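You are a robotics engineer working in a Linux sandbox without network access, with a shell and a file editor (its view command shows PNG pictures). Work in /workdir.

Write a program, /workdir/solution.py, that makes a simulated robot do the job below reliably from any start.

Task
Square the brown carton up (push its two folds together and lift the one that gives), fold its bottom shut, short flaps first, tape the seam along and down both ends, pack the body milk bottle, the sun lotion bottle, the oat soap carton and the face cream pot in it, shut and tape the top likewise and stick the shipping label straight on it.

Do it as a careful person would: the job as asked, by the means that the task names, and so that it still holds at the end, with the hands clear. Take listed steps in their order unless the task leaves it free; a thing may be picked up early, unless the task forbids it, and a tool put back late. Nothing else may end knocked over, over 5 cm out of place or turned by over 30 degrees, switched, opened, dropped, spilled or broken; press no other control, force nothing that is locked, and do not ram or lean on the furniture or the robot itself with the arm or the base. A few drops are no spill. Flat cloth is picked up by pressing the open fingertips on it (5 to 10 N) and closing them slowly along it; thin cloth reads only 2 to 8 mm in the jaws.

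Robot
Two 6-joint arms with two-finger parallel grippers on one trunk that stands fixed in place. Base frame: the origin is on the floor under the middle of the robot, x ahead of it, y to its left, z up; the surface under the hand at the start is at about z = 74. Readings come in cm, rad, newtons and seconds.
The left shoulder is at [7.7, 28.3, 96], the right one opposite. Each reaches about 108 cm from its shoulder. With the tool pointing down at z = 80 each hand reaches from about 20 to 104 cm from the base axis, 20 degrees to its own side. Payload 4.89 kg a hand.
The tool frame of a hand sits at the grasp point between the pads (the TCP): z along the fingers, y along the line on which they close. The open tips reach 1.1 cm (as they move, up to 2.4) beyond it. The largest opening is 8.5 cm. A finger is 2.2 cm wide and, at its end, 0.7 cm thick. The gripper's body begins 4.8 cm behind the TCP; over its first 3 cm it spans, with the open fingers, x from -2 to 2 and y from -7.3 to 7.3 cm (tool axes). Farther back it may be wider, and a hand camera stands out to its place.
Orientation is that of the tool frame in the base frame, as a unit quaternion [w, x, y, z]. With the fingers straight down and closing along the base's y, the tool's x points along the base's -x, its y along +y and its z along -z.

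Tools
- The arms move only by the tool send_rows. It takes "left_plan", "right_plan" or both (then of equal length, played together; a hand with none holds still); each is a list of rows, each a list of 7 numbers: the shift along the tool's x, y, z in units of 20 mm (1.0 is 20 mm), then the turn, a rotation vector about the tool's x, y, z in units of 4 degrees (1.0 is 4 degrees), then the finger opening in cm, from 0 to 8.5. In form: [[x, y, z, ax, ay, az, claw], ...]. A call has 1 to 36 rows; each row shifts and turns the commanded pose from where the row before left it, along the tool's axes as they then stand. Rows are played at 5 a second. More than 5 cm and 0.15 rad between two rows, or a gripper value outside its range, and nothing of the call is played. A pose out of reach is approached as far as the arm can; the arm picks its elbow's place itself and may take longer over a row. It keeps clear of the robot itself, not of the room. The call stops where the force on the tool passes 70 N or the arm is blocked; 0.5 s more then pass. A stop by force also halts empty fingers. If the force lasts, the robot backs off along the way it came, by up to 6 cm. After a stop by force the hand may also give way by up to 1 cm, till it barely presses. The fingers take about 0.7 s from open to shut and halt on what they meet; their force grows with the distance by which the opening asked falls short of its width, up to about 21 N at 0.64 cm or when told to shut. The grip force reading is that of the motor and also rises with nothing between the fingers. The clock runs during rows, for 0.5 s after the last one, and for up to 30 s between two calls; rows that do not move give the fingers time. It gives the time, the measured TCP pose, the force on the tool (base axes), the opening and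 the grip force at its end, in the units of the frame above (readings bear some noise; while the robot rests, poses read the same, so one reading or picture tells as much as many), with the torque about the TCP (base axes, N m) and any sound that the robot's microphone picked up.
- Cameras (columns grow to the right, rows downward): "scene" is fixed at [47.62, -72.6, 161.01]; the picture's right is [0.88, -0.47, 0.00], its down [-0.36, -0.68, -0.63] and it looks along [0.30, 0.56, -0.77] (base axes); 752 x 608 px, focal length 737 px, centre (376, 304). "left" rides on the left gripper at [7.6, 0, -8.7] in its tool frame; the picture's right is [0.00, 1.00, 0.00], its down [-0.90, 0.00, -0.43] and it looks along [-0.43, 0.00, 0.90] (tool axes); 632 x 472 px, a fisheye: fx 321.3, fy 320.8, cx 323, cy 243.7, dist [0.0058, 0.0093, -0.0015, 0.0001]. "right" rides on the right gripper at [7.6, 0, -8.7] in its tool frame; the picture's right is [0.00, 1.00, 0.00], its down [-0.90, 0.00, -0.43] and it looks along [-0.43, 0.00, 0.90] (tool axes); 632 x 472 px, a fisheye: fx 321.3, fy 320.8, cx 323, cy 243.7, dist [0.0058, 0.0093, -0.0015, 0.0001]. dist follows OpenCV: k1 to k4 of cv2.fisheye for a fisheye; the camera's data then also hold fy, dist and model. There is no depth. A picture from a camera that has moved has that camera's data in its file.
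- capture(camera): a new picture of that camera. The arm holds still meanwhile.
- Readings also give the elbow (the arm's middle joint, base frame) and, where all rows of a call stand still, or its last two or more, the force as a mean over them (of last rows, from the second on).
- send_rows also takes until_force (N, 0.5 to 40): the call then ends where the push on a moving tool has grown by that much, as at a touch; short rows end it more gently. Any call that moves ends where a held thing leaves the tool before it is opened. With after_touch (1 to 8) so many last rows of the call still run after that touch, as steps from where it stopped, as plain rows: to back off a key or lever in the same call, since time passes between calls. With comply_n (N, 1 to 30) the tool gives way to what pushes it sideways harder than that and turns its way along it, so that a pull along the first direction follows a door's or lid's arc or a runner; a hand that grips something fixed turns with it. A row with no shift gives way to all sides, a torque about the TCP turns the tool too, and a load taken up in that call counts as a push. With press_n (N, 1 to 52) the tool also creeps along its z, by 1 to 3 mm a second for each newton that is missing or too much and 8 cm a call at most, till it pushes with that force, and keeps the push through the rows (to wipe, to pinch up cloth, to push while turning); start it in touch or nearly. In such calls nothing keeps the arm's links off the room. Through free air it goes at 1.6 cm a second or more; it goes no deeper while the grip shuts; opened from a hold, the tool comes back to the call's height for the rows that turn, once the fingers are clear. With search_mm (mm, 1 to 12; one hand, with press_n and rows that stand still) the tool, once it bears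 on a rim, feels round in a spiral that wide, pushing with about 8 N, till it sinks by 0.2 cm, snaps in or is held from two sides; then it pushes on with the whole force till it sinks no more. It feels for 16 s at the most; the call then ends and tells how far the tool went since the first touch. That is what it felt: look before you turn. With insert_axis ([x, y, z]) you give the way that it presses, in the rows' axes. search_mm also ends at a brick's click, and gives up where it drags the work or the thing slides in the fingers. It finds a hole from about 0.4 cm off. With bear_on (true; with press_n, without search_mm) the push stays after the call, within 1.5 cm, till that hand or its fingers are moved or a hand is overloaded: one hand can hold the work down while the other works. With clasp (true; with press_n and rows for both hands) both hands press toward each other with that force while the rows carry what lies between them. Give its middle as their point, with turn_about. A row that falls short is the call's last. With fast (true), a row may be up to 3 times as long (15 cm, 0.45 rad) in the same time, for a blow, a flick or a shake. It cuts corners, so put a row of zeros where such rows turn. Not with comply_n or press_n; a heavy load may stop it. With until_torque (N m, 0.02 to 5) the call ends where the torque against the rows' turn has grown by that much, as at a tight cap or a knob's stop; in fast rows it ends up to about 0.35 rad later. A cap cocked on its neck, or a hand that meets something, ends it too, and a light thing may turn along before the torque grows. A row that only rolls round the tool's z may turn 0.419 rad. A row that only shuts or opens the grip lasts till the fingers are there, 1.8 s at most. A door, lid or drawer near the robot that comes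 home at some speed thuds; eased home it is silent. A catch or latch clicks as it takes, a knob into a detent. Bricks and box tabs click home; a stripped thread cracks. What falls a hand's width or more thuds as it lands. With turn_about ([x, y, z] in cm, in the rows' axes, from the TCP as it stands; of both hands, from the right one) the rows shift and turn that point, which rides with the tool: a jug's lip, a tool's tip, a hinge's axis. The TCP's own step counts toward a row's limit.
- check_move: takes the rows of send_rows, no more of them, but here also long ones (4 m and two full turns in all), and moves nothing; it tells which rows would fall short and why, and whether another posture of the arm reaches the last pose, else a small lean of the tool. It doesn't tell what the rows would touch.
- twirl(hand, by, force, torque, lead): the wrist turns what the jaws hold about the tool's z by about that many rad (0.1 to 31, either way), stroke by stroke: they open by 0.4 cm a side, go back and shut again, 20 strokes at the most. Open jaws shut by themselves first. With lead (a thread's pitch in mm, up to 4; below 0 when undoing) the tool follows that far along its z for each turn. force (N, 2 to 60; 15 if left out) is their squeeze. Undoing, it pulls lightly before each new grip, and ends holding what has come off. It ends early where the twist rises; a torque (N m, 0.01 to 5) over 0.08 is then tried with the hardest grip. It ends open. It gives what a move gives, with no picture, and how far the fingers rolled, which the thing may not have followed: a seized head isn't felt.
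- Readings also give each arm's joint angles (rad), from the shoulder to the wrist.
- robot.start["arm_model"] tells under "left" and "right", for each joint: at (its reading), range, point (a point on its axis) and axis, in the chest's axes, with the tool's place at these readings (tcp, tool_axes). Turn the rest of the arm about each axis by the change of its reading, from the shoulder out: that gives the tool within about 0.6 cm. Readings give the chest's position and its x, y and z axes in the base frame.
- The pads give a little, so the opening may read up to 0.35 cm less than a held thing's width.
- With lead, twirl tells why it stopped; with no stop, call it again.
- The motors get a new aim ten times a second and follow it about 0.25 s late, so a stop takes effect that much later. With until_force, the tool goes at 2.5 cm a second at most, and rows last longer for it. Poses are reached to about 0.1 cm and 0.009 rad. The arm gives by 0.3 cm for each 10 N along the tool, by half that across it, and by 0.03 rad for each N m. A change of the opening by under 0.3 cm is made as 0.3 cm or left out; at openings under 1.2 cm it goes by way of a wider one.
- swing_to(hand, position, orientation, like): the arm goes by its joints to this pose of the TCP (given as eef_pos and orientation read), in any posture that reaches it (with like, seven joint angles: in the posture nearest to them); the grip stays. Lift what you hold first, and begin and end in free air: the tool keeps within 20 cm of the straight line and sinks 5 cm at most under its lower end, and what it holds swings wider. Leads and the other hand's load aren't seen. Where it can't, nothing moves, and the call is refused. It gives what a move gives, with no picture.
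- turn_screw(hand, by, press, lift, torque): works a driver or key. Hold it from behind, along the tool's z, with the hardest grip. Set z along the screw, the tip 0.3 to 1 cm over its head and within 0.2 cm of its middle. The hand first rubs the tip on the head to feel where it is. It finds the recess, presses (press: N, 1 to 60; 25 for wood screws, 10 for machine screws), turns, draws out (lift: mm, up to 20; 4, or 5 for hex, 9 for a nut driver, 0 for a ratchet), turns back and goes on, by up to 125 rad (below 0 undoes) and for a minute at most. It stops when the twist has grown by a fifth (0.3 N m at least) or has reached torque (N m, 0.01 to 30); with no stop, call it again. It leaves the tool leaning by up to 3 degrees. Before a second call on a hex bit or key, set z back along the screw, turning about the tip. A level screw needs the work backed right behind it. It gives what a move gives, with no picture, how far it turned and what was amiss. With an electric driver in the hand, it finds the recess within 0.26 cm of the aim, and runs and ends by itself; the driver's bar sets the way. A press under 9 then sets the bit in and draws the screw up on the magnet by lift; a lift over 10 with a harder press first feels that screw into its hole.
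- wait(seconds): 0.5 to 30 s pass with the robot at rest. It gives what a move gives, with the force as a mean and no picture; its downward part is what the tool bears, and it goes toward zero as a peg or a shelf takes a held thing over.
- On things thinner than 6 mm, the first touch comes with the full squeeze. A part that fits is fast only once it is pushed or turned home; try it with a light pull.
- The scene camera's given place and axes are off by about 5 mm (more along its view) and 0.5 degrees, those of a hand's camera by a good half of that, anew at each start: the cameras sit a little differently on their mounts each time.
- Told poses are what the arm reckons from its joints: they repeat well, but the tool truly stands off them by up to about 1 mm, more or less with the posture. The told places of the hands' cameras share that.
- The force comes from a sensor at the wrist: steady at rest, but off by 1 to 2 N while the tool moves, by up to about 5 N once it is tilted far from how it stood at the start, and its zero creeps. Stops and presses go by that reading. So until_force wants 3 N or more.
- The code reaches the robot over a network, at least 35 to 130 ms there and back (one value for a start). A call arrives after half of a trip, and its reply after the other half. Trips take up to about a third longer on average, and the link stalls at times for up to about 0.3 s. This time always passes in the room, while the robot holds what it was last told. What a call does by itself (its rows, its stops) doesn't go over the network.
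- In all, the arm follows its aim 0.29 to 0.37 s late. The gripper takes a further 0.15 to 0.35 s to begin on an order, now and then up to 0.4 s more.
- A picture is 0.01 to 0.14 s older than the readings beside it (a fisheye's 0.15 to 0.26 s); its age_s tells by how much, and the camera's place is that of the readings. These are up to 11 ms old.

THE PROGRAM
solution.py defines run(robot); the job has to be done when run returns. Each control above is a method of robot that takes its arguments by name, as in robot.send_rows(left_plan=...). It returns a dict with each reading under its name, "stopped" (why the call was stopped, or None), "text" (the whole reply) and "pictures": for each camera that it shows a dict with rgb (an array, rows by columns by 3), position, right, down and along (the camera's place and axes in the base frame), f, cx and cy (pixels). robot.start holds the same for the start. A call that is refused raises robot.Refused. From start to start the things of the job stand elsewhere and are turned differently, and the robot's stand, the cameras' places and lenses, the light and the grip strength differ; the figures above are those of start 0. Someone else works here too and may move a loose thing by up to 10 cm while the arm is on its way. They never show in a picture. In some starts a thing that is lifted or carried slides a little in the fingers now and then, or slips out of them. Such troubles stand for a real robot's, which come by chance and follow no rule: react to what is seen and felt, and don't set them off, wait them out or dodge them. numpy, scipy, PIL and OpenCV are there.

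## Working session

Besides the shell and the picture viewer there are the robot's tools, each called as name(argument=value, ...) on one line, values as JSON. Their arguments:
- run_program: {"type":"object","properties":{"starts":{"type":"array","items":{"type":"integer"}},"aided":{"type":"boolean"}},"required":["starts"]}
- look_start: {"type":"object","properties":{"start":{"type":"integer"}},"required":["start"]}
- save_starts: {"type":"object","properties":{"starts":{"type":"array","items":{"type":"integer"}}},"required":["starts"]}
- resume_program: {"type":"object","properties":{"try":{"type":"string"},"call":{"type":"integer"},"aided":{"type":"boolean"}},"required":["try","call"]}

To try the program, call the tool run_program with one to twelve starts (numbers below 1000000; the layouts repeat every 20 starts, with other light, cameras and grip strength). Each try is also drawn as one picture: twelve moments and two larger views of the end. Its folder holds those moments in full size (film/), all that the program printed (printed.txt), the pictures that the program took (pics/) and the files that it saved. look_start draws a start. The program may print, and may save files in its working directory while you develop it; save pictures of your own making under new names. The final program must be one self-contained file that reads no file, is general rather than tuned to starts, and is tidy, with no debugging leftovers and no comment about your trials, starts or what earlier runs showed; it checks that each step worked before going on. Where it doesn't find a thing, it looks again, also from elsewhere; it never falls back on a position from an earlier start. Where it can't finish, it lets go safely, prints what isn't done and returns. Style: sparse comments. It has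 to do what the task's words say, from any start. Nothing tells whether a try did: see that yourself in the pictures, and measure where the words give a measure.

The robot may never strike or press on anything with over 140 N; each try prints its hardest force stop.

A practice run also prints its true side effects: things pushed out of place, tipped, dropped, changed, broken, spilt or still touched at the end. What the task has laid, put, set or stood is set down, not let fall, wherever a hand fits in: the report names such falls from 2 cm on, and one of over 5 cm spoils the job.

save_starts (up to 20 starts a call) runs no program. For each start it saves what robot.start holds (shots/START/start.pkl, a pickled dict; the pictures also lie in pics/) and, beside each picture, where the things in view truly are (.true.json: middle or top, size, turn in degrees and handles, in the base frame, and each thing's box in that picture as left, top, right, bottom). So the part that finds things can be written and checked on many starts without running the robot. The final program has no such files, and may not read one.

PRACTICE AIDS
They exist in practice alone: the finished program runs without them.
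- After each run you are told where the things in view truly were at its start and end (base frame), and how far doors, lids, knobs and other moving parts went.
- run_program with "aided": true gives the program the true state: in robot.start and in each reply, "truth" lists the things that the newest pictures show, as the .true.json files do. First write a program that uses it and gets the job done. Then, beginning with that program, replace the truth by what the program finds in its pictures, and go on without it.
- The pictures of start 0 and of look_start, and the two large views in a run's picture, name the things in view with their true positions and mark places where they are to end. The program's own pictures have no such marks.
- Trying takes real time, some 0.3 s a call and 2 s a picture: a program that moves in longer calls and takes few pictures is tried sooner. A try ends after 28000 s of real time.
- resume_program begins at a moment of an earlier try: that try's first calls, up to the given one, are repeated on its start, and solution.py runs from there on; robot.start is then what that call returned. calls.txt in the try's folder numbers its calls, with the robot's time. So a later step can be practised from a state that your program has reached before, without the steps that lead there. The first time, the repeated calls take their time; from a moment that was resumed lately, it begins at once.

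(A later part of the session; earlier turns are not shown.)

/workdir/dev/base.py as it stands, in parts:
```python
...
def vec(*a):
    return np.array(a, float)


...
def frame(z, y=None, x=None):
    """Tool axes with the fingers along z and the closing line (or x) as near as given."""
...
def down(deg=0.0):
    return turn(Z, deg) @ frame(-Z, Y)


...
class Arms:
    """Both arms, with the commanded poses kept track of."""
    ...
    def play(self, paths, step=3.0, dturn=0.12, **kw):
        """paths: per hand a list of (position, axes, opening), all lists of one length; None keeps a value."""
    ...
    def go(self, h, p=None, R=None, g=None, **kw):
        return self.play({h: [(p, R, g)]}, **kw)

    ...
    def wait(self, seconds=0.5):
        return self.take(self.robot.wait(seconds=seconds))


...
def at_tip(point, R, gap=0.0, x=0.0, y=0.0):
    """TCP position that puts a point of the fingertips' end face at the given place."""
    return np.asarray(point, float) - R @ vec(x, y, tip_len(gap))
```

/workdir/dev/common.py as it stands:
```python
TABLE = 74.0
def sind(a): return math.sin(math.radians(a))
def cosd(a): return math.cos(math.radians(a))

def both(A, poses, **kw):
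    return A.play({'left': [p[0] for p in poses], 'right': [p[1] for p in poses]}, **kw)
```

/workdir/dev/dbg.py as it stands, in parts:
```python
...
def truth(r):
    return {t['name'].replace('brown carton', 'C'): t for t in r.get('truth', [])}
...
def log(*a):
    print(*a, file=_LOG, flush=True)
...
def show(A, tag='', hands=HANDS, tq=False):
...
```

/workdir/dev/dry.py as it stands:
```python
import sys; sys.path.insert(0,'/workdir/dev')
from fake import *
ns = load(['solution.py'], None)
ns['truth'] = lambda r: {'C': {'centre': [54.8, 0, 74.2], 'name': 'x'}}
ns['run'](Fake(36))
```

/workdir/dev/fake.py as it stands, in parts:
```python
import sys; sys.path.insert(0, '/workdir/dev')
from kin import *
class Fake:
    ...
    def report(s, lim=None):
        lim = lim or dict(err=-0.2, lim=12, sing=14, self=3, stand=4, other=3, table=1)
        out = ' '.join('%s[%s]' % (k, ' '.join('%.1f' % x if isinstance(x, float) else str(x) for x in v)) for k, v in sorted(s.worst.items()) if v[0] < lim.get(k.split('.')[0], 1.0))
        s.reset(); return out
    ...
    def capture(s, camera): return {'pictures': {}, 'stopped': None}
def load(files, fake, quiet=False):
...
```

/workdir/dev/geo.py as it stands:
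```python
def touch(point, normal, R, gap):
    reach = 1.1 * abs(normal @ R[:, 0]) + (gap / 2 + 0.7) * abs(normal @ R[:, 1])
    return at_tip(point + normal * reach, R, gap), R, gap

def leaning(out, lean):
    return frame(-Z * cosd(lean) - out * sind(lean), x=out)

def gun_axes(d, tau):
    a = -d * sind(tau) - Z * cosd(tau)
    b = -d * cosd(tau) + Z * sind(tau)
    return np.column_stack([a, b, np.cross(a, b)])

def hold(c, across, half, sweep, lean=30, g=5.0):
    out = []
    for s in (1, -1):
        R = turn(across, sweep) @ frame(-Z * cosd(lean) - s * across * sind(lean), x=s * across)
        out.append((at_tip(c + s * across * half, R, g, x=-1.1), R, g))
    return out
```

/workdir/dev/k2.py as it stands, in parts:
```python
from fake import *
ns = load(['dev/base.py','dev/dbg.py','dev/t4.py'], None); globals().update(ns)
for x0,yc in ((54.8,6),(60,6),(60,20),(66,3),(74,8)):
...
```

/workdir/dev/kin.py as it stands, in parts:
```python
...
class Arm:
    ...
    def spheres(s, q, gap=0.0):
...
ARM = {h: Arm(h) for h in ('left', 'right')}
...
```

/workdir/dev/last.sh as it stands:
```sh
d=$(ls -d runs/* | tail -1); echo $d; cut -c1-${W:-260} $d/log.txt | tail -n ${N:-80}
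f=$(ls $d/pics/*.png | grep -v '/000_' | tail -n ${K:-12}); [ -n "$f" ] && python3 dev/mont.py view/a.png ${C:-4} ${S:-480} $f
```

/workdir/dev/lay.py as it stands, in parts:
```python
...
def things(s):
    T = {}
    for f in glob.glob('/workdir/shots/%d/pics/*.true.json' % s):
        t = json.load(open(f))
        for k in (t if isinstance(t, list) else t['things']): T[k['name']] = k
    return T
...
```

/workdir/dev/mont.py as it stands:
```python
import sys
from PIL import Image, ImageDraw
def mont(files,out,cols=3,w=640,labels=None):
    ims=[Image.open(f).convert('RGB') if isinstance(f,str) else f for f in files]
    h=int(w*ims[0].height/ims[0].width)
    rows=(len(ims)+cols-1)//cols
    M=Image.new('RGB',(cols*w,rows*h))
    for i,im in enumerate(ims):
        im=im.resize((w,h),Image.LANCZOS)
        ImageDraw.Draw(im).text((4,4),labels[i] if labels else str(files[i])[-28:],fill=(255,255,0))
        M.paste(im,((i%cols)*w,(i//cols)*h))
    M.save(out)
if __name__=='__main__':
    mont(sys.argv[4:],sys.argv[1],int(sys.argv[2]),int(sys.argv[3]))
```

```bash
cd /workdir; cat > dev/k3.py <<'E'
import sys; sys.path.insert(0,'/workdir/dev')
from fake import *
from lay import things
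ns = load(['dev/base.py','dev/common.py','dev/geo.py'], None); globals().update({k:v for k,v in ns.items() if not k.startswith('__')})
for xc in (58,64,70):
 for psi in (17,):
  d = vec(-cosd(psi), sind(psi), 0); n = np.cross(d, Z); c = vec(xc, -2.35, TABLE + 10.48)
  for az in (-30,0,30,60):
    out=[]
    for al in (5,10,15,20,25):
        F = Fake(36); A = Arms(F)
        m = n*cosd(az)-d*sind(az)
        R = frame(m*cosd(al)-Z*sind(al), x=np.cross(Z,m))
        g = c - n*5.6 + d*4.7 + Z*(6*sind(al)+.5)
        A.go('left', vec(60,35,105), down(0))
        A.play({'right':[(vec(52,-30,105), down(0), 0), (at_tip(g+12*Z,frame(m*cosd(30)-Z*sind(30), x=np.cross(Z,m)),0),frame(m*cosd(30)-Z*sind(30), x=np.cross(Z,m)),0),(at_tip(g,R,0),R,0)]})
        S = ARM['right'].spheres(F.q['right']); S=S[(S[:,4]>=3)&(S[:,4]<=6)]
        out.append('%d: low %.0f %s'%(al,(S[:,2]-S[:,3]).min()-74,F.report()))
    print(xc, az, ' | '.join(out))
E
python3 dev/k3.py
```

```text
58 -30 5: low 9  | 10: low 11  | 15: low 12  | 20: low 14  | 25: low 16 
58 0 5: low -1 self.r[0.9 body fore] sing.r[13.2] table.r[-1.4 w2] | 10: low 3 self.r[1.9 body fore] | 15: low 7  | 20: low 11  | 25: low 15 
58 30 5: low -2 lim.r[-5.5 4] self.r[2.5 body fore] table.r[0.4 fore] | 10: low 1 lim.r[2.3 4] self.r[2.5 body fore] | 15: low 4 lim.r[11.2 4] self.r[2.6 body fore] | 20: low 7 self.r[2.6 body fore] | 25: low 10 self.r[2.8 body fore]
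58 60 5: low -2 lim.r[1.3 4] table.r[0.5 w1] | 10: low 1 lim.r[8.5 4] | 15: low 4  | 20: low 7  | 25: low 10 
64 -30 5: low 9  | 10: low 11  | 15: low 12  | 20: low 14  | 25: low 16 
64 0 5: low -1 self.r[1.3 body fore] sing.r[13.8] table.r[-1.4 w2] | 10: low 3 self.r[2.5 body fore] | 15: low 7  | 20: low 11  | 25: low 15 
64 30 5: low -2 lim.r[3.8 4] self.r[2.4 body fore] table.r[-2.2 w2] | 10: low 1 lim.r[11.6 4] self.r[2.4 body fore] table.r[0.8 w2] | 15: low 4 self.r[2.4 body fore] | 20: low 7 self.r[2.6 body fore] | 25: low 10 
64 60 5: low -2 lim.r[7.2 4] table.r[-0.4 fore] | 10: low 1  | 15: low 4  | 20: low 7  | 25: low 10 
70 -30 5: low 9  | 10: low 11  | 15: low 12  | 20: low 14  | 25: low 16 
70 0 5: low -1 self.r[1.8 body fore] table.r[-1.5 w2] | 10: low 3  | 15: low 7  | 20: low 11  | 25: low 15 
70 30 5: low -2 self.r[2.3 body fore] table.r[-2.2 w2] | 10: low 1 self.r[2.2 body fore] table.r[0.8 w2] | 15: low 4 self.r[2.4 body fore] | 20: low 7 self.r[2.7 body fore] | 25: low 10 
70 60 5: low -2 table.r[-2.2 w2] | 10: low 1 table.r[0.7 w2] | 15: low 4  | 20: low 7  | 25: low 10 
```

```bash
cd /workdir; cat > dev/t25.py <<'E'
def run(robot):
    A = Arms(robot); A.gap['right'] = 0.0
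    psi = 17; d = vec(-cosd(psi), sind(psi), 0); n = np.cross(d, Z); c = vec(62.05, -2.35, TABLE + 10.48)
    al = 20
    R = frame(n * cosd(al) - Z * sind(al), x=d)
    L = c - n * 3.6
    g = L + d * 4.7 + n * 3.8 - n * 5.8 * cosd(al)
    P = lambda t, z, gap: (at_tip(g + n * t + z * Z, R, 0), R, gap)
    def lab(tag):
        robot.capture(camera='left'); r = A.wait(); t = truth(r).get('shipping label'); show(A, tag)
        if t: v = np.array(t['centre']) - c; log('   s %.1f n %.1f z %.2f' % (v @ d, v @ n, v[2]), {k: x for k, x in t.items() if k not in ('name', 'size', 'centre', 'box')})
    Rl = leaning(n, 25)
    pin = lambda s, m, z, gap=6.0: touch(L + d * s + n * m + z * Z, Z, Rl, gap)
    A.play({'right': [(A.aim['right'][0] + 5 * Z, None, 0), P(-8, 14, 0), P(0, 8, 0)]})
    A.play({'left': [(pin(0, 10, 14)), pin(0, 7, 5)]}); lab('above')
    A.play({'right': [P(0, 4, 0)]}, step=0.6); lab('4')
    A.play({'right': [P(0, 2.8, 0)]}, step=0.4); lab('2.8')
    A.play({'right': [P(0, 2.0, 0)]}, step=0.3); lab('2.0')
    A.play({'left': [pin(0, 3.6, 2)]}); A.play({'left': [pin(0, 3.6, 0.0)]}, step=0.4); lab('pin')
    A.play({'right': [P(0, 2.0, 1.3), P(0, 2.0, 1.3), P(0, 1.6, 1.3), P(0, 1.6, 1.3)]}); lab('open')
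    A.play({'left': [pin(0, 3.6, -0.5)]}, step=0.4); lab('pin')
    A.play({'right': [P(-2, 1.6, 1.3)]}, step=0.5); lab('back')
    A.play({'right': [P(-5, 1.6, 1.3)]}, step=0.5); lab('back')
    A.play({'left': [pin(0, 3.6, 5)]}, step=1); lab('up')
    A.play({'left': [pin(0, 0, 2), pin(0, 0, -0.5)]}, step=0.7); lab('press')
    A.play({'left': [pin(0, 0, 8)]}, step=1); lab('up')
    robot.capture(camera='scene'); A.wait()
E
cat dev/base.py dev/dbg.py dev/common.py dev/geo.py dev/t25.py > solution.py; python3 dev/dry.py 2>&1 | tail -20
```

```text
  above: 
  4: 
  2.8: 
  2.0: 
  pin: 
  open: 
  pin: 
  back: 
  back: 
  up: 
  press: 
  up: 
```

resume_program(try="028_start8", call=213, aided=true)

```text
start 8: the program ran to its end; ended at 563 s after 40 calls; force stops 0; side effects: ship label is still touched; picture: runs/030_start8/film.png
truly, at the start (base frame, cm): brown carton middle [54.8, 6.2, 74.2], turned -90.0 degrees; body milk bottle middle [70.2, 44.4, 75.7], turned -35.0 degrees; brown carton inside top [50.3, 6.2, 81.8], turned -90.0 degrees; sun lotion bottle middle [77.1, 39.6, 75.7], turned -35.0 degrees; oat soap carton middle [62.2, 32.8, 75.9], turned -35.0 degrees; face cream pot middle [69.1, 28.0, 76.4], turned -35.0 degrees; shipping label middle [56.3, -44.0, 81.5], turned -90.0 degrees; brown carton back wall middle [54.8, -8.8, 75.1], turned to 178.0 degrees (shut 90.0, open 0.0); brown carton right wall middle [54.8, -12.3, 74.4], turned to 2.0 degrees (shut 90.0, open 0.0); brown carton back top flap middle [63.7, -8.8, 75.1], turned to 0.0 degrees (shut 90.0, open 0.0); brown carton back bottom flap middle [45.9, -8.8, 75.1], turned to 0.0 degrees (shut 90.0, open 0.0); brown carton right top flap middle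 [63.3, -12.3, 74.4], turned to -0.0 degrees (shut 90.0, open 0.0); brown carton right bottom flap middle [46.3, -12.3, 74.4], turned to -0.0 degrees (shut 90.0, open 0.0); yellow kit tray middle [69.9, 36.6, 74.9], turned -35.0 degrees; red tape gun middle [56.8, -29.5, 76.9], turned 0.0 degrees; brown carton front top flap middle [63.7, 6.2, 74.2], turned to 0.0 degrees (shut 90.0, open 0.0)
truly, at the end (base frame, cm): brown carton middle [59.8, -9.7, 79.2], turned 163.0 degrees; body milk bottle middle [70.2, 44.4, 75.7], turned -35.0 degrees; oat soap carton middle [62.2, 32.8, 75.9], turned -35.0 degrees; face cream pot middle [69.1, 28.0, 76.4], turned -35.0 degrees; shipping label middle [59.6, -10.5, 85.3], turned -106.0 degrees; brown carton front top flap middle [61.0, -6.1, 84.3], turned to 90.1 degrees (shut 90.0, open 0.0); brown carton back top flap middle [62.7, 1.5, 84.3], turned to 90.2 degrees (shut 90.0, open 0.0); brown carton left top flap middle [68.9, -4.5, 83.9], turned to 89.9 degrees (shut 90.0, open 0.0); brown carton right top flap middle [54.8, 0.0, 83.9], turned to 89.9 degrees (shut 90.0, open 0.0); brown carton front bottom flap middle [61.0, -6.0, 74.2], turned to 89.9 degrees (shut 90.0, open 0.0); brown carton right wall middle [51.1, 1.0, 79.2], turned to 88.1 degrees (shut 90.0, open 0.0); brown carton back wall middle [63.8, 5.1, 79.3], turned to 91.9 degrees (shut 90.0, open 0.0); brown carton left wall middle [72.5, -5.5, 79.2], turned to 88.1 degrees (shut 90.0, open 0.0); red tape gun middle [57.2, -29.6, 76.9], turned -1.0 degrees; label feeder middle [58.8, -44.0, 77.7], turned -90.0 degrees; leaflet middle [94.8, -4.0, 87.3], turned -90.0 degrees
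truly, parts that move: brown carton back wall turns from 90 (shut) to 0 (open) degrees: 178 at the start, 91.9 to 178 on the way, 91.9 at the end; brown carton right wall turns from 90 (shut) to 0 (open) degrees: 2 at the start, 2 to 88.1 on the way, 88.1 at the end; brown carton back top flap turns from 90 (shut) to 0 (open) degrees: 0 at the start, 0 to 90.2 on the way, 90.2 at the end; brown carton back bottom flap turns from 90 (shut) to 0 (open) degrees: 0 at the start, 0 to 0 on the way, 0 at the end; brown carton right top flap turns from 90 (shut) to 0 (open) degrees: -0 at the start, -0 to 89.9 on the way, 89.9 at the end; brown carton right bottom flap turns from 90 (shut) to 0 (open) degrees: -0 at the start, -0 to -0 on the way, -0 at the end; brown carton front top flap turns from 90 (shut) to 0 (open) degrees: 0 at the start, 0 to 90.2 on the way, 90.1 at the end; brown carton left top flap turns from 90 (shut) to 0 (open) degrees: 89.9 at the start, 89.9 to 89.9 on the way, 89.9 at the end
```

```bash
cd /workdir; W=230 C=4 S=440 bash dev/last.sh | sed 's/W88.*C(/C(/'
```

```text
runs/030_start8
525 above: l(63.4 1.6 91.7) F(0.4 0.4 0.6) g6.0 r(55.3 -8.2 93.1) F(1.3 -0.1 -0.4) g0.0 C(59.8 -9.7 79.2)163/90 
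   s 0.2 n -4.2 z 5.92 {'yaw': -107.0, 'tilt': 32, 'foot_top_z': [87.6, 93.2]}
529 4: l(63.4 1.6 91.7) F(0.4 0.4 0.5) g6.0 r(55.4 -8.2 89.1) F(1.4 0.3 -0.2) g0.0 C(59.8 -9.7 79.2)163/90 
   s -0.0 n -4.0 z 2.32 {'yaw': -107.0, 'tilt': 29, 'foot_top_z': [84.5, 89.2]}
531 2.8: l(63.4 1.6 91.7) F(0.4 0.4 0.5) g6.0 r(55.3 -8.3 87.9) F(1.4 0.3 -0.1) g0.0 C(59.8 -9.7 79.2)163/90 
   s -0.0 n -3.7 z 1.62 {'yaw': -107.0, 'tilt': 24, 'foot_top_z': [84.5, 87.8]}
534 2.0: l(63.4 1.6 91.7) F(0.4 0.4 0.5) g6.0 r(55.4 -8.3 87.1) F(1.4 0.4 -0.3) g0.0 C(59.8 -9.7 79.2)163/90 
   s -0.1 n -3.6 z 1.22 {'yaw': -107.0, 'tilt': 18, 'foot_top_z': [84.4, 87.0]}
538 pin: l(62.4 -1.7 86.7) F(0.1 0.2 0.2) g6.0 r(55.4 -8.3 87.1) F(1.3 0.4 -0.3) g0.0 C(59.8 -9.7 79.2)163/90 
   s -0.1 n -3.6 z 1.22 {'yaw': -107.0, 'tilt': 18, 'foot_top_z': [84.4, 87.0]}
542 open: l(62.4 -1.7 86.7) F(0.1 0.2 0.3) g6.0 r(55.3 -8.3 86.8) F(1.0 0.0 3.1) g1.3 C(59.8 -9.7 79.2)163/90 
   s -0.2 n -3.8 z 0.82 {'yaw': -108.0, 'tilt': 7, 'foot_top_z': [84.5, 86.2]}
544 pin: l(62.4 -1.7 86.6) F(-1.7 0.8 10.6) g6.1 r(55.3 -8.2 86.8) F(1.8 0.3 2.7) g1.3 C(59.8 -9.7 79.2)163/90 
   s -0.2 n -3.8 z 0.82 {'yaw': -108.0, 'tilt': 7, 'foot_top_z': [84.4, 86.2]}
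547 back: l(62.4 -1.7 86.6) F(-1.7 0.9 10.6) g6.1 r(54.8 -10.1 86.7) F(1.3 0.8 -0.7) g1.3 C(59.8 -9.7 79.2)163/90 
   s -0.1 n -5.6 z 0.72 {'yaw': -106.0, 'tilt': 7, 'foot_top_z': [84.5, 86.0]}
550 back: l(62.4 -1.7 86.6) F(-1.6 0.8 10.4) g6.1 r(53.9 -12.9 86.8) F(1.5 0.5 -0.5) g1.3 C(59.8 -9.7 79.2)163/90 
   s 0.1 n -8.5 z 0.82 {'yaw': -106.0, 'tilt': 7, 'foot_top_z': [84.5, 86.0]}
554 up: l(62.3 -1.7 91.7) F(0.6 0.2 0.7) g6.0 r(53.9 -12.9 86.7) F(1.4 0.6 -0.4) g1.3 C(59.8 -9.7 79.2)163/90 
   s -0.0 n -8.5 z 0.82 {'yaw': -106.0, 'tilt': 6, 'foot_top_z': [84.5, 86.1]}
558 press: l(61.3 -5.1 86.6) F(-1.1 0.8 10.5) g6.1 r(53.9 -12.9 86.8) F(1.5 0.6 -0.5) g1.3 C(59.8 -9.7 79.2)163/90 
   s -0.0 n -8.5 z 0.82 {'yaw': -106.0, 'tilt': 6, 'foot_top_z': [84.5, 86.1]}
562 up: l(61.3 -5.1 94.7) F(0.4 -0.0 0.1) g6.0 r(53.9 -12.9 86.7) F(1.4 0.6 -0.5) g1.3 C(59.8 -9.7 79.2)163/90 
   s -0.0 n -8.5 z 0.82 {'yaw': -106.0, 'tilt': 6, 'foot_top_z': [84.5, 86.1]}
```

View /workdir/view/a.png

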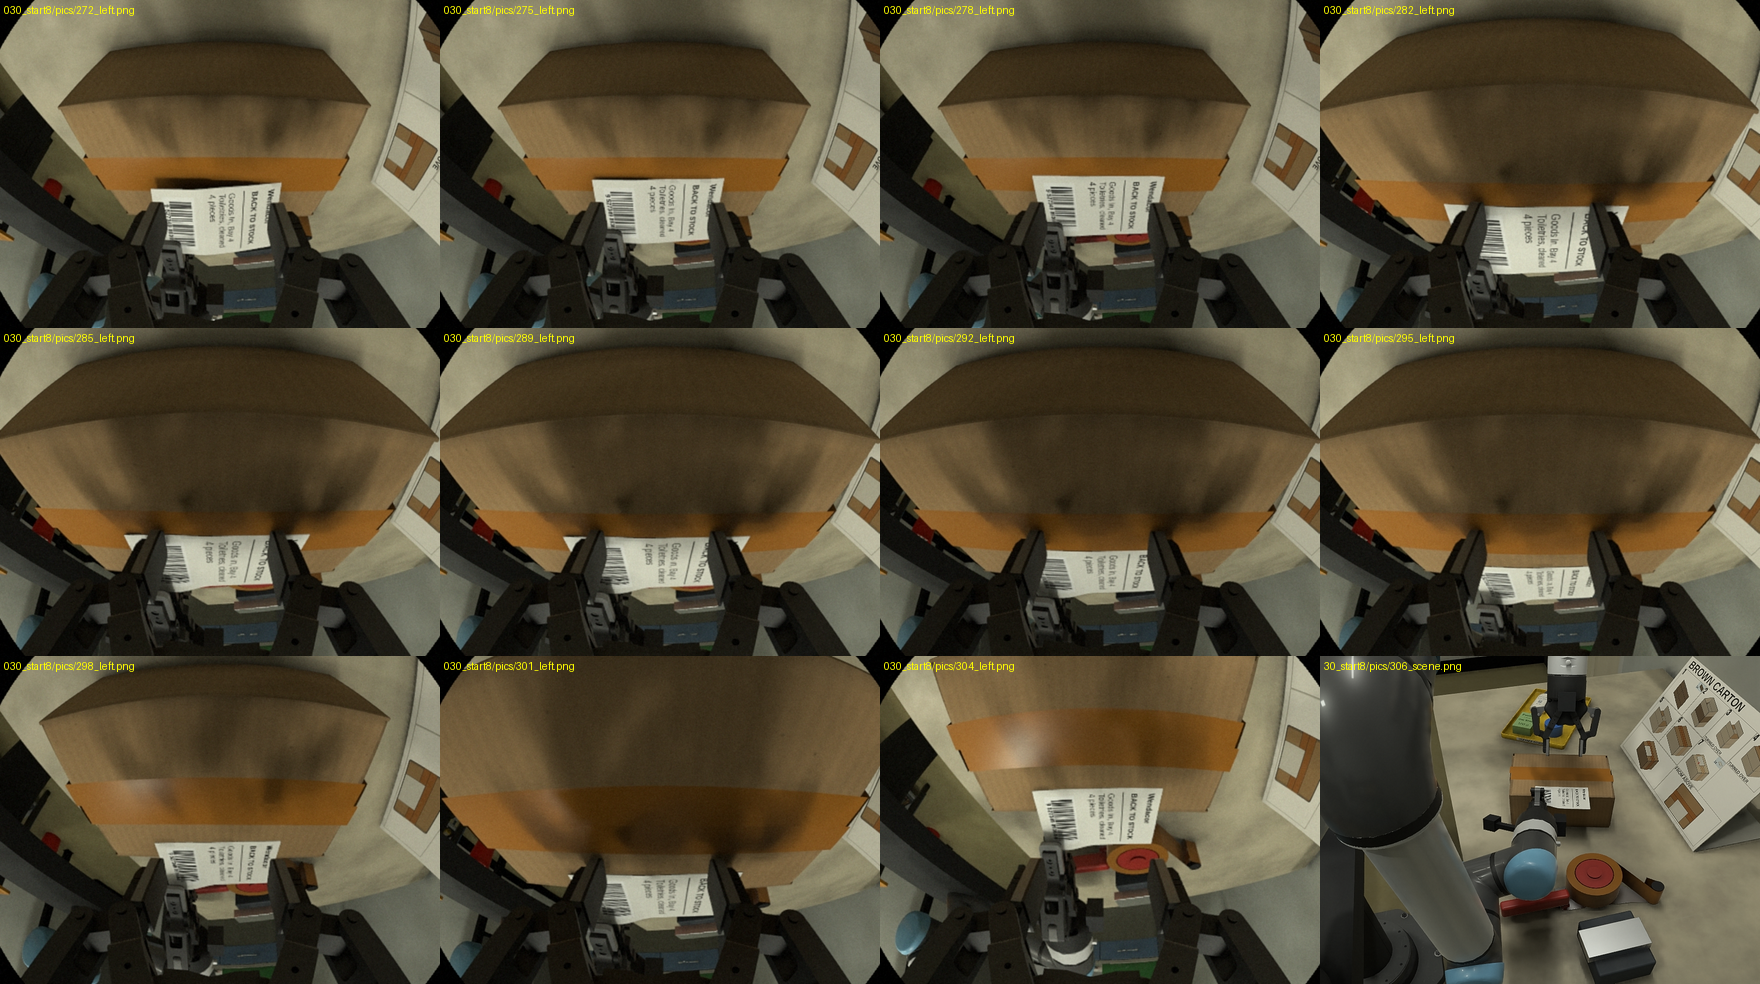

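```bash
cd /workdir; python3 - <<'E'
s=open('dev/t25.py').read()
a=s.index("    A.play({'left': [(pin(0, 10, 14))")
s=s[:a]+'''    A.play({'left': [(pin(0, 10, 14)), pin(0, 7, 5)]})
    A.play({'right': [P(0, 4, 0), P(0, 2.0, 0)]}, step=0.6)
    A.play({'right': [P(0, 2.0, 1.0), P(0, 2.0, 1.0), P(0, 1.7, 1.0), P(0, 1.7, 1.0)]}); lab('open')
    A.play({'left': [pin(0, 1.0, 2)]}); A.play({'left': [pin(0, 1.0, 0.0)]}, step=0.4); lab('pin')
    A.play({'left': [pin(0, 1.0, -0.5)]}, step=0.4); lab('pin')
    A.play({'right': [P(-1, 1.7, 1.0)]}, step=0.5); lab('back')
    A.play({'right': [P(-2, 1.7, 1.0)]}, step=0.5); lab('back')
    A.play({'right': [P(-5, 1.7, 1.0)]}, step=0.5); lab('back')
    A.play({'left': [pin(0, 1.0, 5)]}, step=1); lab('up')
    A.play({'left': [pin(0, -2.5, 2), pin(0, -2.5, -0.5)]}, step=0.7); lab('press')
    A.play({'left': [pin(0, 0, 8)]}, step=1); lab('up')
    robot.capture(camera='scene'); A.wait()
'''
open('dev/t25.py','w').write(s)
E
cat dev/base.py dev/dbg.py dev/common.py dev/geo.py dev/t25.py > solution.py; python3 dev/dry.py 2>&1 | tail -20
```

```text
  open: 
  pin: other[1.5 finger finger]
  pin: other[2.0 finger finger]
  back: other[2.5 finger finger]
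  back: 
  back: 
  up: 
  press: other[3.0 finger finger]
  up: 
```

resume_program(try="028_start8", call=213, aided=true)

```text
start 8: the program ran to its end; ended at 558 s after 33 calls; force stops 0; side effects: none; picture: runs/031_start8/film.png
truly, at the start (base frame, cm): brown carton middle [54.8, 6.2, 74.2], turned -90.0 degrees; body milk bottle middle [70.2, 44.4, 75.7], turned -35.0 degrees; brown carton inside top [50.3, 6.2, 81.8], turned -90.0 degrees; sun lotion bottle middle [77.1, 39.6, 75.7], turned -35.0 degrees; oat soap carton middle [62.2, 32.8, 75.9], turned -35.0 degrees; face cream pot middle [69.1, 28.0, 76.4], turned -35.0 degrees; shipping label middle [56.3, -44.0, 81.5], turned -90.0 degrees; brown carton back wall middle [54.8, -8.8, 75.1], turned to 178.0 degrees (shut 90.0, open 0.0); brown carton right wall middle [54.8, -12.3, 74.4], turned to 2.0 degrees (shut 90.0, open 0.0); brown carton back top flap middle [63.7, -8.8, 75.1], turned to 0.0 degrees (shut 90.0, open 0.0); brown carton back bottom flap middle [45.9, -8.8, 75.1], turned to 0.0 degrees (shut 90.0, open 0.0); brown carton right top flap middle [63.3, -12.3, 74.4], turned to -0.0 degrees (shut 90.0, open 0.0); brown carton right bottom flap middle [46.3, -12.3, 74.4], turned to -0.0 degrees (shut 90.0, open 0.0); yellow kit tray middle [69.9, 36.6, 74.9], turned -35.0 degrees; red tape gun middle [56.8, -29.5, 76.9], turned 0.0 degrees; brown carton front top flap middle [63.7, 6.2, 74.2], turned to 0.0 degrees (shut 90.0, open 0.0)
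truly, at the end (base frame, cm): brown carton middle [59.9, -9.7, 79.2], turned 163.0 degrees; body milk bottle middle [70.2, 44.4, 75.7], turned -35.0 degrees; oat soap carton middle [62.2, 32.8, 75.9], turned -35.0 degrees; face cream pot middle [69.1, 28.0, 76.4], turned -35.0 degrees; shipping label middle [61.1, -5.9, 84.5], turned -107.0 degrees; brown carton front top flap middle [61.0, -6.0, 84.3], turned to 90.2 degrees (shut 90.0, open 0.0); brown carton back top flap middle [62.7, 1.5, 84.3], turned to 90.1 degrees (shut 90.0, open 0.0); brown carton left top flap middle [68.9, -4.5, 83.9], turned to 89.9 degrees (shut 90.0, open 0.0); brown carton right top flap middle [54.8, 0.0, 83.9], turned to 89.9 degrees (shut 90.0, open 0.0); brown carton front bottom flap middle [61.0, -6.0, 74.2], turned to 90.0 degrees (shut 90.0, open 0.0); brown carton right wall middle [51.1, 1.0, 79.2], turned to 88.1 degrees (shut 90.0, open 0.0); brown carton back wall middle [63.8, 5.2, 79.2], turned to 91.9 degrees (shut 90.0, open 0.0); brown carton left wall middle [72.6, -5.4, 79.2], turned to 88.1 degrees (shut 90.0, open 0.0); red tape gun middle [57.2, -29.6, 76.9], turned -1.0 degrees; label feeder middle [58.8, -44.0, 77.7], turned -90.0 degrees; leaflet middle [94.8, -4.0, 87.3], turned -90.0 degrees
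truly, parts that move: brown carton back wall turns from 90 (shut) to 0 (open) degrees: 178 at the start, 91.9 to 178 on the way, 91.9 at the end; brown carton right wall turns from 90 (shut) to 0 (open) degrees: 2 at the start, 2 to 88.1 on the way, 88.1 at the end; brown carton back top flap turns from 90 (shut) to 0 (open) degrees: 0 at the start, 0 to 90.2 on the way, 90.1 at the end; brown carton back bottom flap turns from 90 (shut) to 0 (open) degrees: 0 at the start, 0 to 0 on the way, 0 at the end; brown carton right top flap turns from 90 (shut) to 0 (open) degrees: -0 at the start, -0 to 89.9 on the way, 89.9 at the end; brown carton right bottom flap turns from 90 (shut) to 0 (open) degrees: -0 at the start, -0 to -0 on the way, -0 at the end; brown carton front top flap turns from 90 (shut) to 0 (open) degrees: 0 at the start, 0 to 90.2 on the way, 90.2 at the end; brown carton left top flap turns from 90 (shut) to 0 (open) degrees: 89.9 at the start, 89.9 to 89.9 on the way, 89.9 at the end
```

```bash
cd /workdir; W=230 C=4 S=440 bash dev/last.sh | sed 's/W88.*C(/C(/'
```

```text
runs/031_start8
530 open: l(63.4 1.6 91.7) F(0.4 0.4 0.5) g6.0 r(55.4 -8.2 86.8) F(1.5 0.2 -0.1) g1.0 C(59.8 -9.7 79.2)163/90 
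   s -0.1 n -3.7 z 0.92 {'yaw': -108.0, 'tilt': 8, 'foot_top_z': [84.4, 86.3]}
535 pin: l(61.6 -4.1 86.7) F(0.1 0.2 0.7) g6.0 r(55.4 -8.2 86.8) F(1.5 0.2 -0.1) g1.0 C(59.8 -9.7 79.2)163/90 
   s -0.1 n -3.6 z 0.92 {'yaw': -107.0, 'tilt': 16, 'foot_top_z': [84.5, 86.2]}
537 pin: l(61.6 -4.2 86.7) F(-1.1 0.9 10.5) g6.1 r(55.4 -8.2 86.8) F(1.6 0.2 -0.1) g1.0 C(59.8 -9.7 79.2)163/90 
   s -0.1 n -3.7 z 0.92 {'yaw': -107.0, 'tilt': 16, 'foot_top_z': [84.5, 86.4]}
540 back: l(61.6 -4.2 86.7) F(-1.0 1.0 10.5) g6.1 r(55.0 -9.2 86.8) F(1.2 0.6 -0.4) g1.0 C(59.8 -9.7 79.2)163/90 
   s -0.1 n -3.7 z 0.72 {'yaw': -107.0, 'tilt': 9, 'foot_top_z': [84.5, 85.9]}
542 back: l(61.6 -4.2 86.7) F(-1.0 0.9 10.4) g6.0 r(54.8 -10.1 86.9) F(1.7 0.5 -0.2) g1.0 C(59.8 -9.7 79.2)163/90 
   s -0.1 n -3.7 z 0.22 {'yaw': -107.0, 'tilt': 6, 'foot_top_z': [84.5, 84.9]}
545 back: l(61.6 -4.2 86.7) F(-0.9 0.9 10.4) g6.0 r(53.9 -13.0 86.8) F(1.6 0.5 -0.4) g1.0 C(59.8 -9.7 79.2)163/90 
   s -0.1 n -3.7 z 0.12 {'yaw': -107.0, 'tilt': 4, 'foot_top_z': [84.5, 84.8]}
549 up: l(61.6 -4.2 91.7) F(-0.1 -0.4 0.0) g6.0 r(53.9 -13.0 86.8) F(1.6 0.5 -0.4) g1.0 C(59.8 -9.7 79.2)163/90 
   s -0.1 n -3.7 z 0.02 {'yaw': -107.0, 'tilt': 0, 'foot_top_z': [84.5, 84.5]}
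553 press: l(60.6 -7.5 86.7) F(-1.3 0.6 12.4) g6.1 r(53.9 -12.9 86.8) F(1.6 0.4 -0.4) g1.0 C(59.8 -9.7 79.2)163/90 
   s -0.1 n -3.7 z 0.02 {'yaw': -107.0, 'tilt': 0, 'foot_top_z': [84.5, 84.5]}
557 up: l(61.3 -5.1 94.6) F(0.2 0.8 0.3) g6.0 r(53.9 -13.0 86.8) F(1.6 0.4 -0.4) g1.0 C(59.9 -9.7 79.2)163/90 
   s -0.1 n -3.7 z 0.02 {'yaw': -107.0, 'tilt': 0, 'foot_top_z': [84.5, 84.5]}
```

View /workdir/view/a.png

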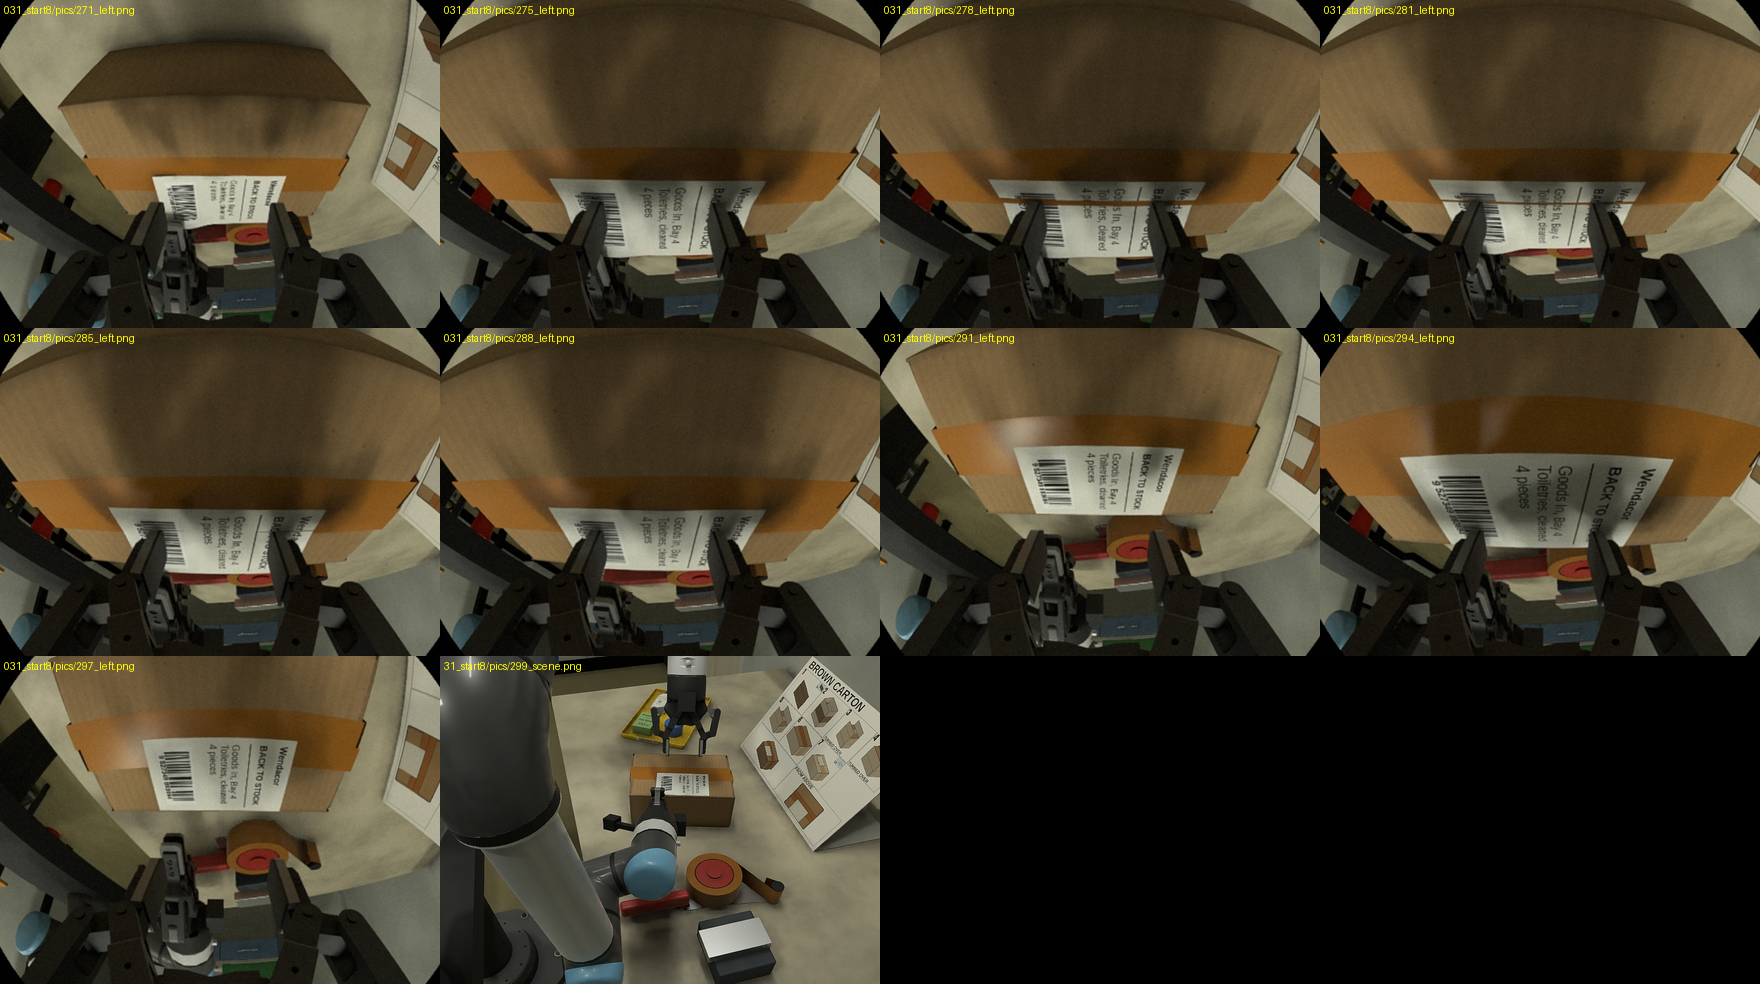

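View /workdir/runs/031_start8/film.png

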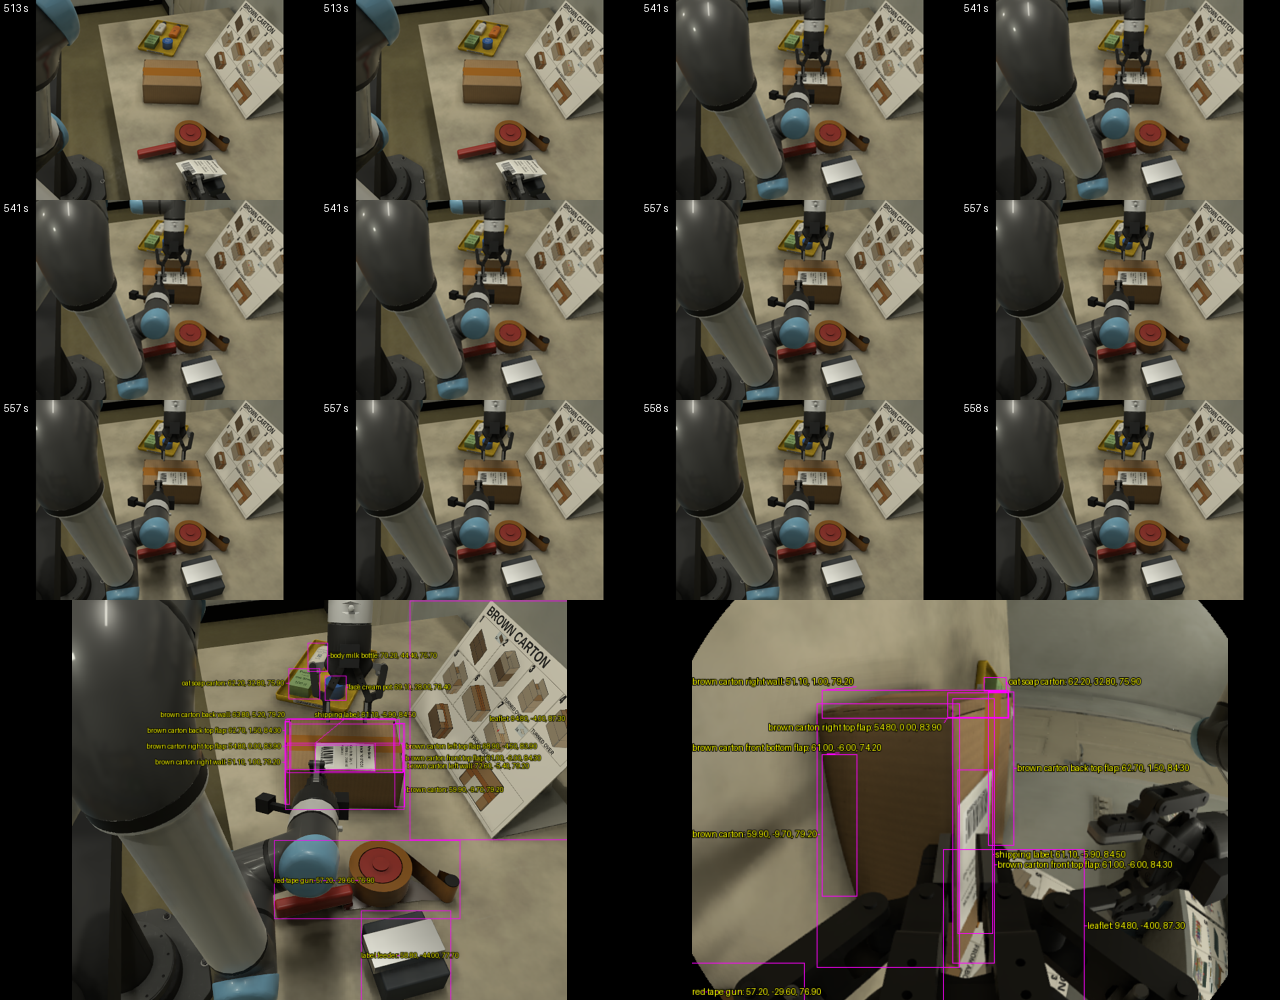

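```bash
cd /workdir; python3 dev/lay.py; python3 - <<'E'
import sys; sys.path.insert(0,'dev')
from lay import *
for s in range(20):
    T=things(s)
    def g(n):
        t=T.get(n); return '%5.1f %5.1f %4.0f'%(t['centre'][0],t['centre'][1],t['yaw']) if t else '      -         '
    import pickle
    st=pickle.load(open('shots/%d/start.pkl'%s,'rb'))
    print('%2d'%s,'C',g('brown carton'),'| tray',g('yellow kit tray'),'| gun',g('red tape gun'),'| lab',g('shipping label'),'| board',g('leaflet'), np.round(st['left_eef_pos']), np.round(st['right_eef_pos']))
E
```

```text
None
 0 C  74.5   5.7  -61 | tray  72.5  40.6  -87 | gun  79.0 -26.9   -9 | lab  73.2 -47.4  -62 | board       -          [ 58.  35. 108.] [ 55. -11. 106.]
 1 C  62.9   5.1  -64 | tray  72.7  39.0  138 | gun  66.0 -30.6   10 | lab  60.9 -48.5  -78 | board       -          [ 59.  36. 102.] [ 65. -16. 105.]
 2 C  57.5  10.9  -75 | tray       -          | gun  56.3 -25.0   13 | lab  55.0 -43.9  -92 | board       -          [ 45.  40. 105.] [ 56.  -5. 102.]
 3 C  64.4  21.7  -34 | tray  76.8  53.9   83 | gun  65.8 -13.5   23 | lab  60.2 -33.0  -95 | board       -          [49. 52. 99.] [ 56.  -1. 105.]
 4 C  62.6   7.0  -94 | tray  66.5  43.8 -167 | gun       -          | lab  60.1 -43.4  -86 | board       -          [ 50.  34. 104.] [ 56.  -5. 108.]
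 5 C       -          | tray  66.0  44.8  120 | gun  69.0 -21.5    3 | lab  63.2 -39.1 -115 | board       -          [ 46.  45. 101.] [ 55.  -9. 101.]
 6 C  65.6   1.6 -116 | tray  71.1  31.7   -2 | gun  67.5 -32.5   14 | lab  62.3 -50.9  -83 | board       -          [ 66.  46. 104.] [ 60. -21. 100.]
 7 C  56.7   2.3  -72 | tray  71.1  28.4   84 | gun  62.7 -34.8   -3 | lab  67.5 -53.2  -70 | board       -          [ 55.  28. 104.] [ 61. -23. 100.]
 8 C  54.8   6.2  -90 | tray  69.9  36.6  -35 | gun  56.8 -29.5    0 | lab  56.3 -44.0  -90 | board       -          [ 55.  36. 101.] [ 55. -10. 103.]
 9 C  57.1   3.0  -88 | tray  59.9  39.1   20 | gun  63.9 -29.9   -1 | lab  57.6 -44.8 -101 | board       -          [ 54.  33. 105.] [ 64. -18. 105.]
10 C  74.5   9.0  -75 | tray       -          | gun  77.5 -30.4    0 | lab  77.4 -46.7 -119 | board       -          [ 47.  37. 108.] [ 55. -10. 102.]
11 C  64.4   2.9  -17 | tray  76.7  39.9  118 | gun  75.4 -24.7   21 | lab  64.6 -43.8 -111 | board       -          [57. 38. 98.] [ 57. -17. 104.]
12 C  68.0   2.2  -66 | tray  81.3  39.0   27 | gun  79.6 -28.5   -2 | lab  69.8 -46.6 -110 | board       -          [ 60.  44. 103.] [ 54. -17. 103.]
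13 C  70.2   7.3 -111 | tray  65.0  39.9 -152 | gun  64.7 -30.6   -6 | lab  66.9 -48.3  -92 | board       -          [ 63.  47. 105.] [ 54. -14. 100.]
14 C  62.6   3.7 -127 | tray  71.4  33.6   81 | gun  65.1 -27.3   -9 | lab  63.9 -44.1 -127 | board       -          [ 71.  38. 102.] [ 63. -15.  98.]
15 C  68.7  20.7  -86 | tray  70.4  48.8 -179 | gun  74.5 -11.4   -7 | lab  61.3 -32.3 -108 | board       -          [ 57.  50. 100.] [64. -6. 98.]
16 C  58.9   8.6  -12 | tray  54.3  37.8   -1 | gun  67.2 -24.4  -22 | lab  56.8 -47.2 -120 | board       -          [ 52.  44. 103.] [ 60. -12. 105.]
17 C  66.0  16.7    9 | tray  80.1  47.9  -89 | gun  72.0 -15.5   -5 | lab  65.8 -34.5 -102 | board       -          [ 62.  51. 107.] [61. -6. 98.]
18 C  54.8   6.2  -90 | tray  57.7  34.1  111 | gun  56.8 -29.5    0 | lab  56.3 -44.0  -90 | board       -          [ 65.  43. 100.] [ 56.  -8. 108.]
19 C  54.8   6.2  -90 | tray  67.0  36.7   95 | gun  56.8 -29.5    0 | lab  56.3 -44.0  -90 | board       -          [54. 41. 98.] [ 55. -10. 104.]
```

View /workdir/view/b.png

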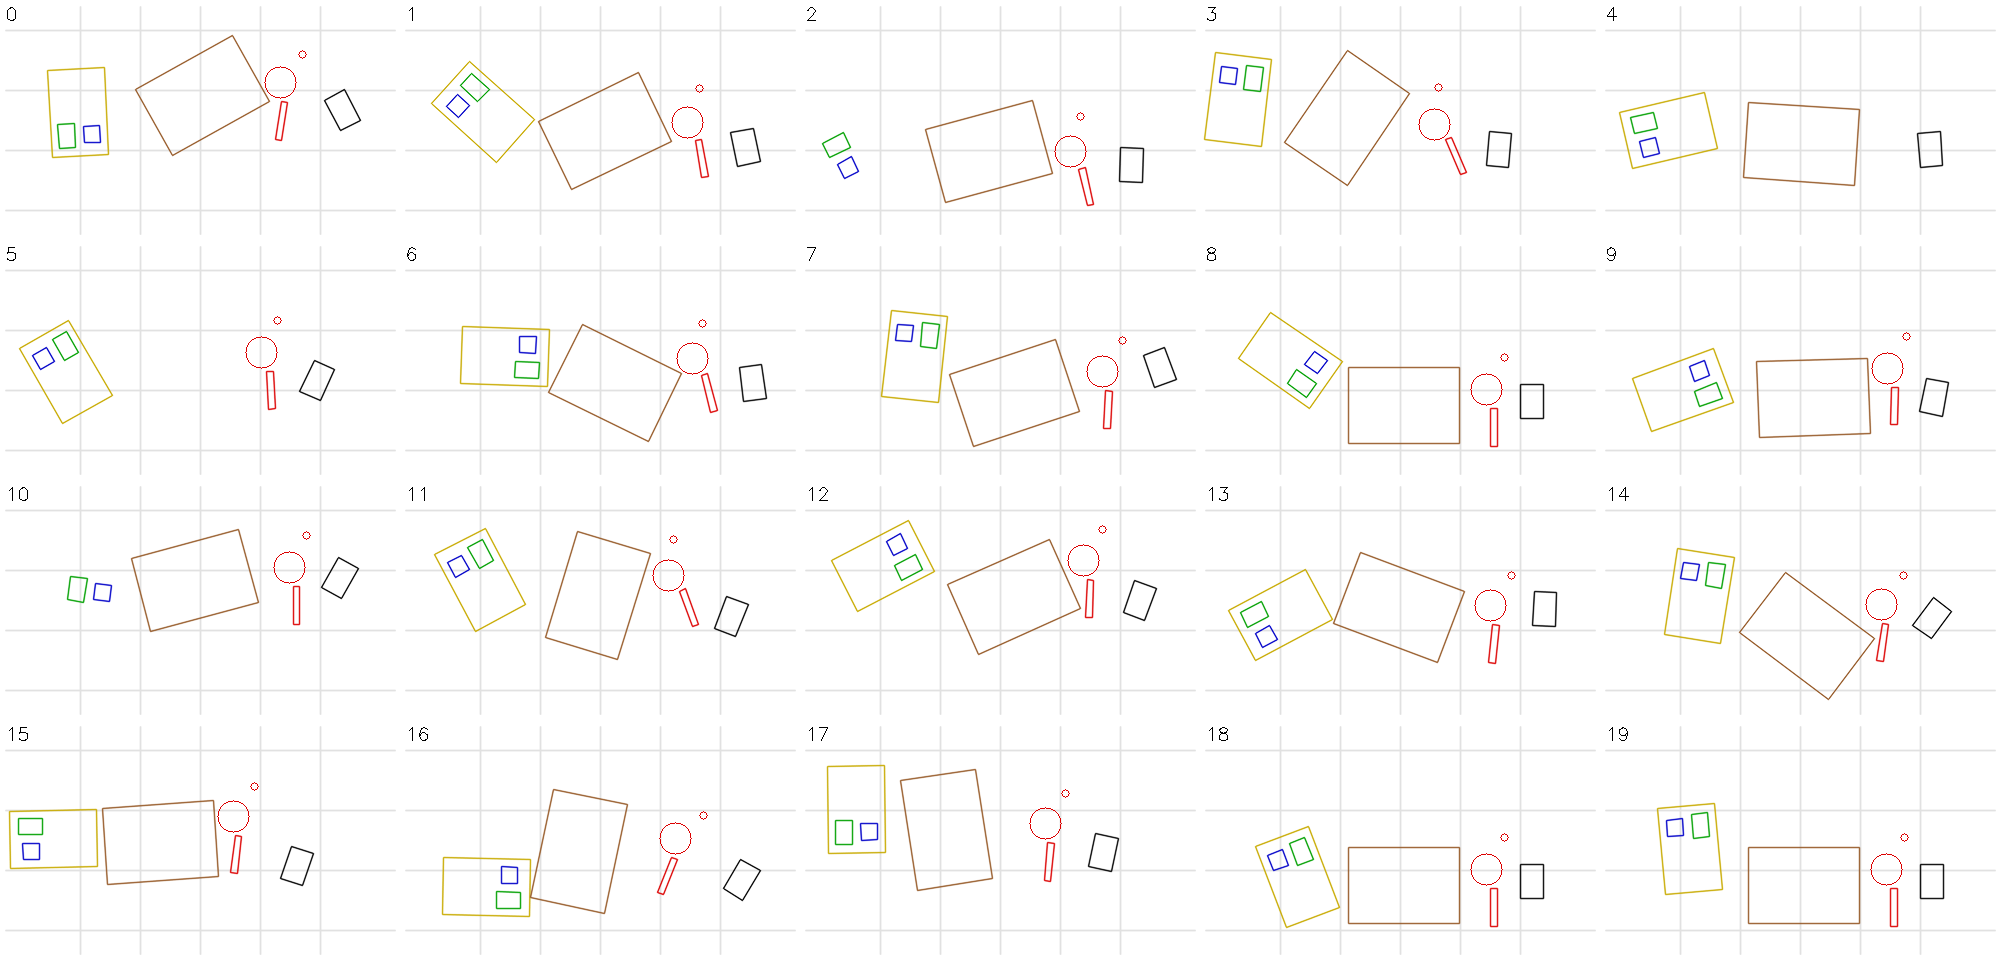

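```bash
cd /workdir; python3 dev/mont.py view/a.png 5 380 $(for s in $(seq 0 19); do echo shots/$s/pics/000_right.png; done); python3 dev/mont.py view/b.png 5 380 $(for s in $(seq 0 19); do echo shots/$s/pics/000_left.png; done)
```

```text
(no output)
```

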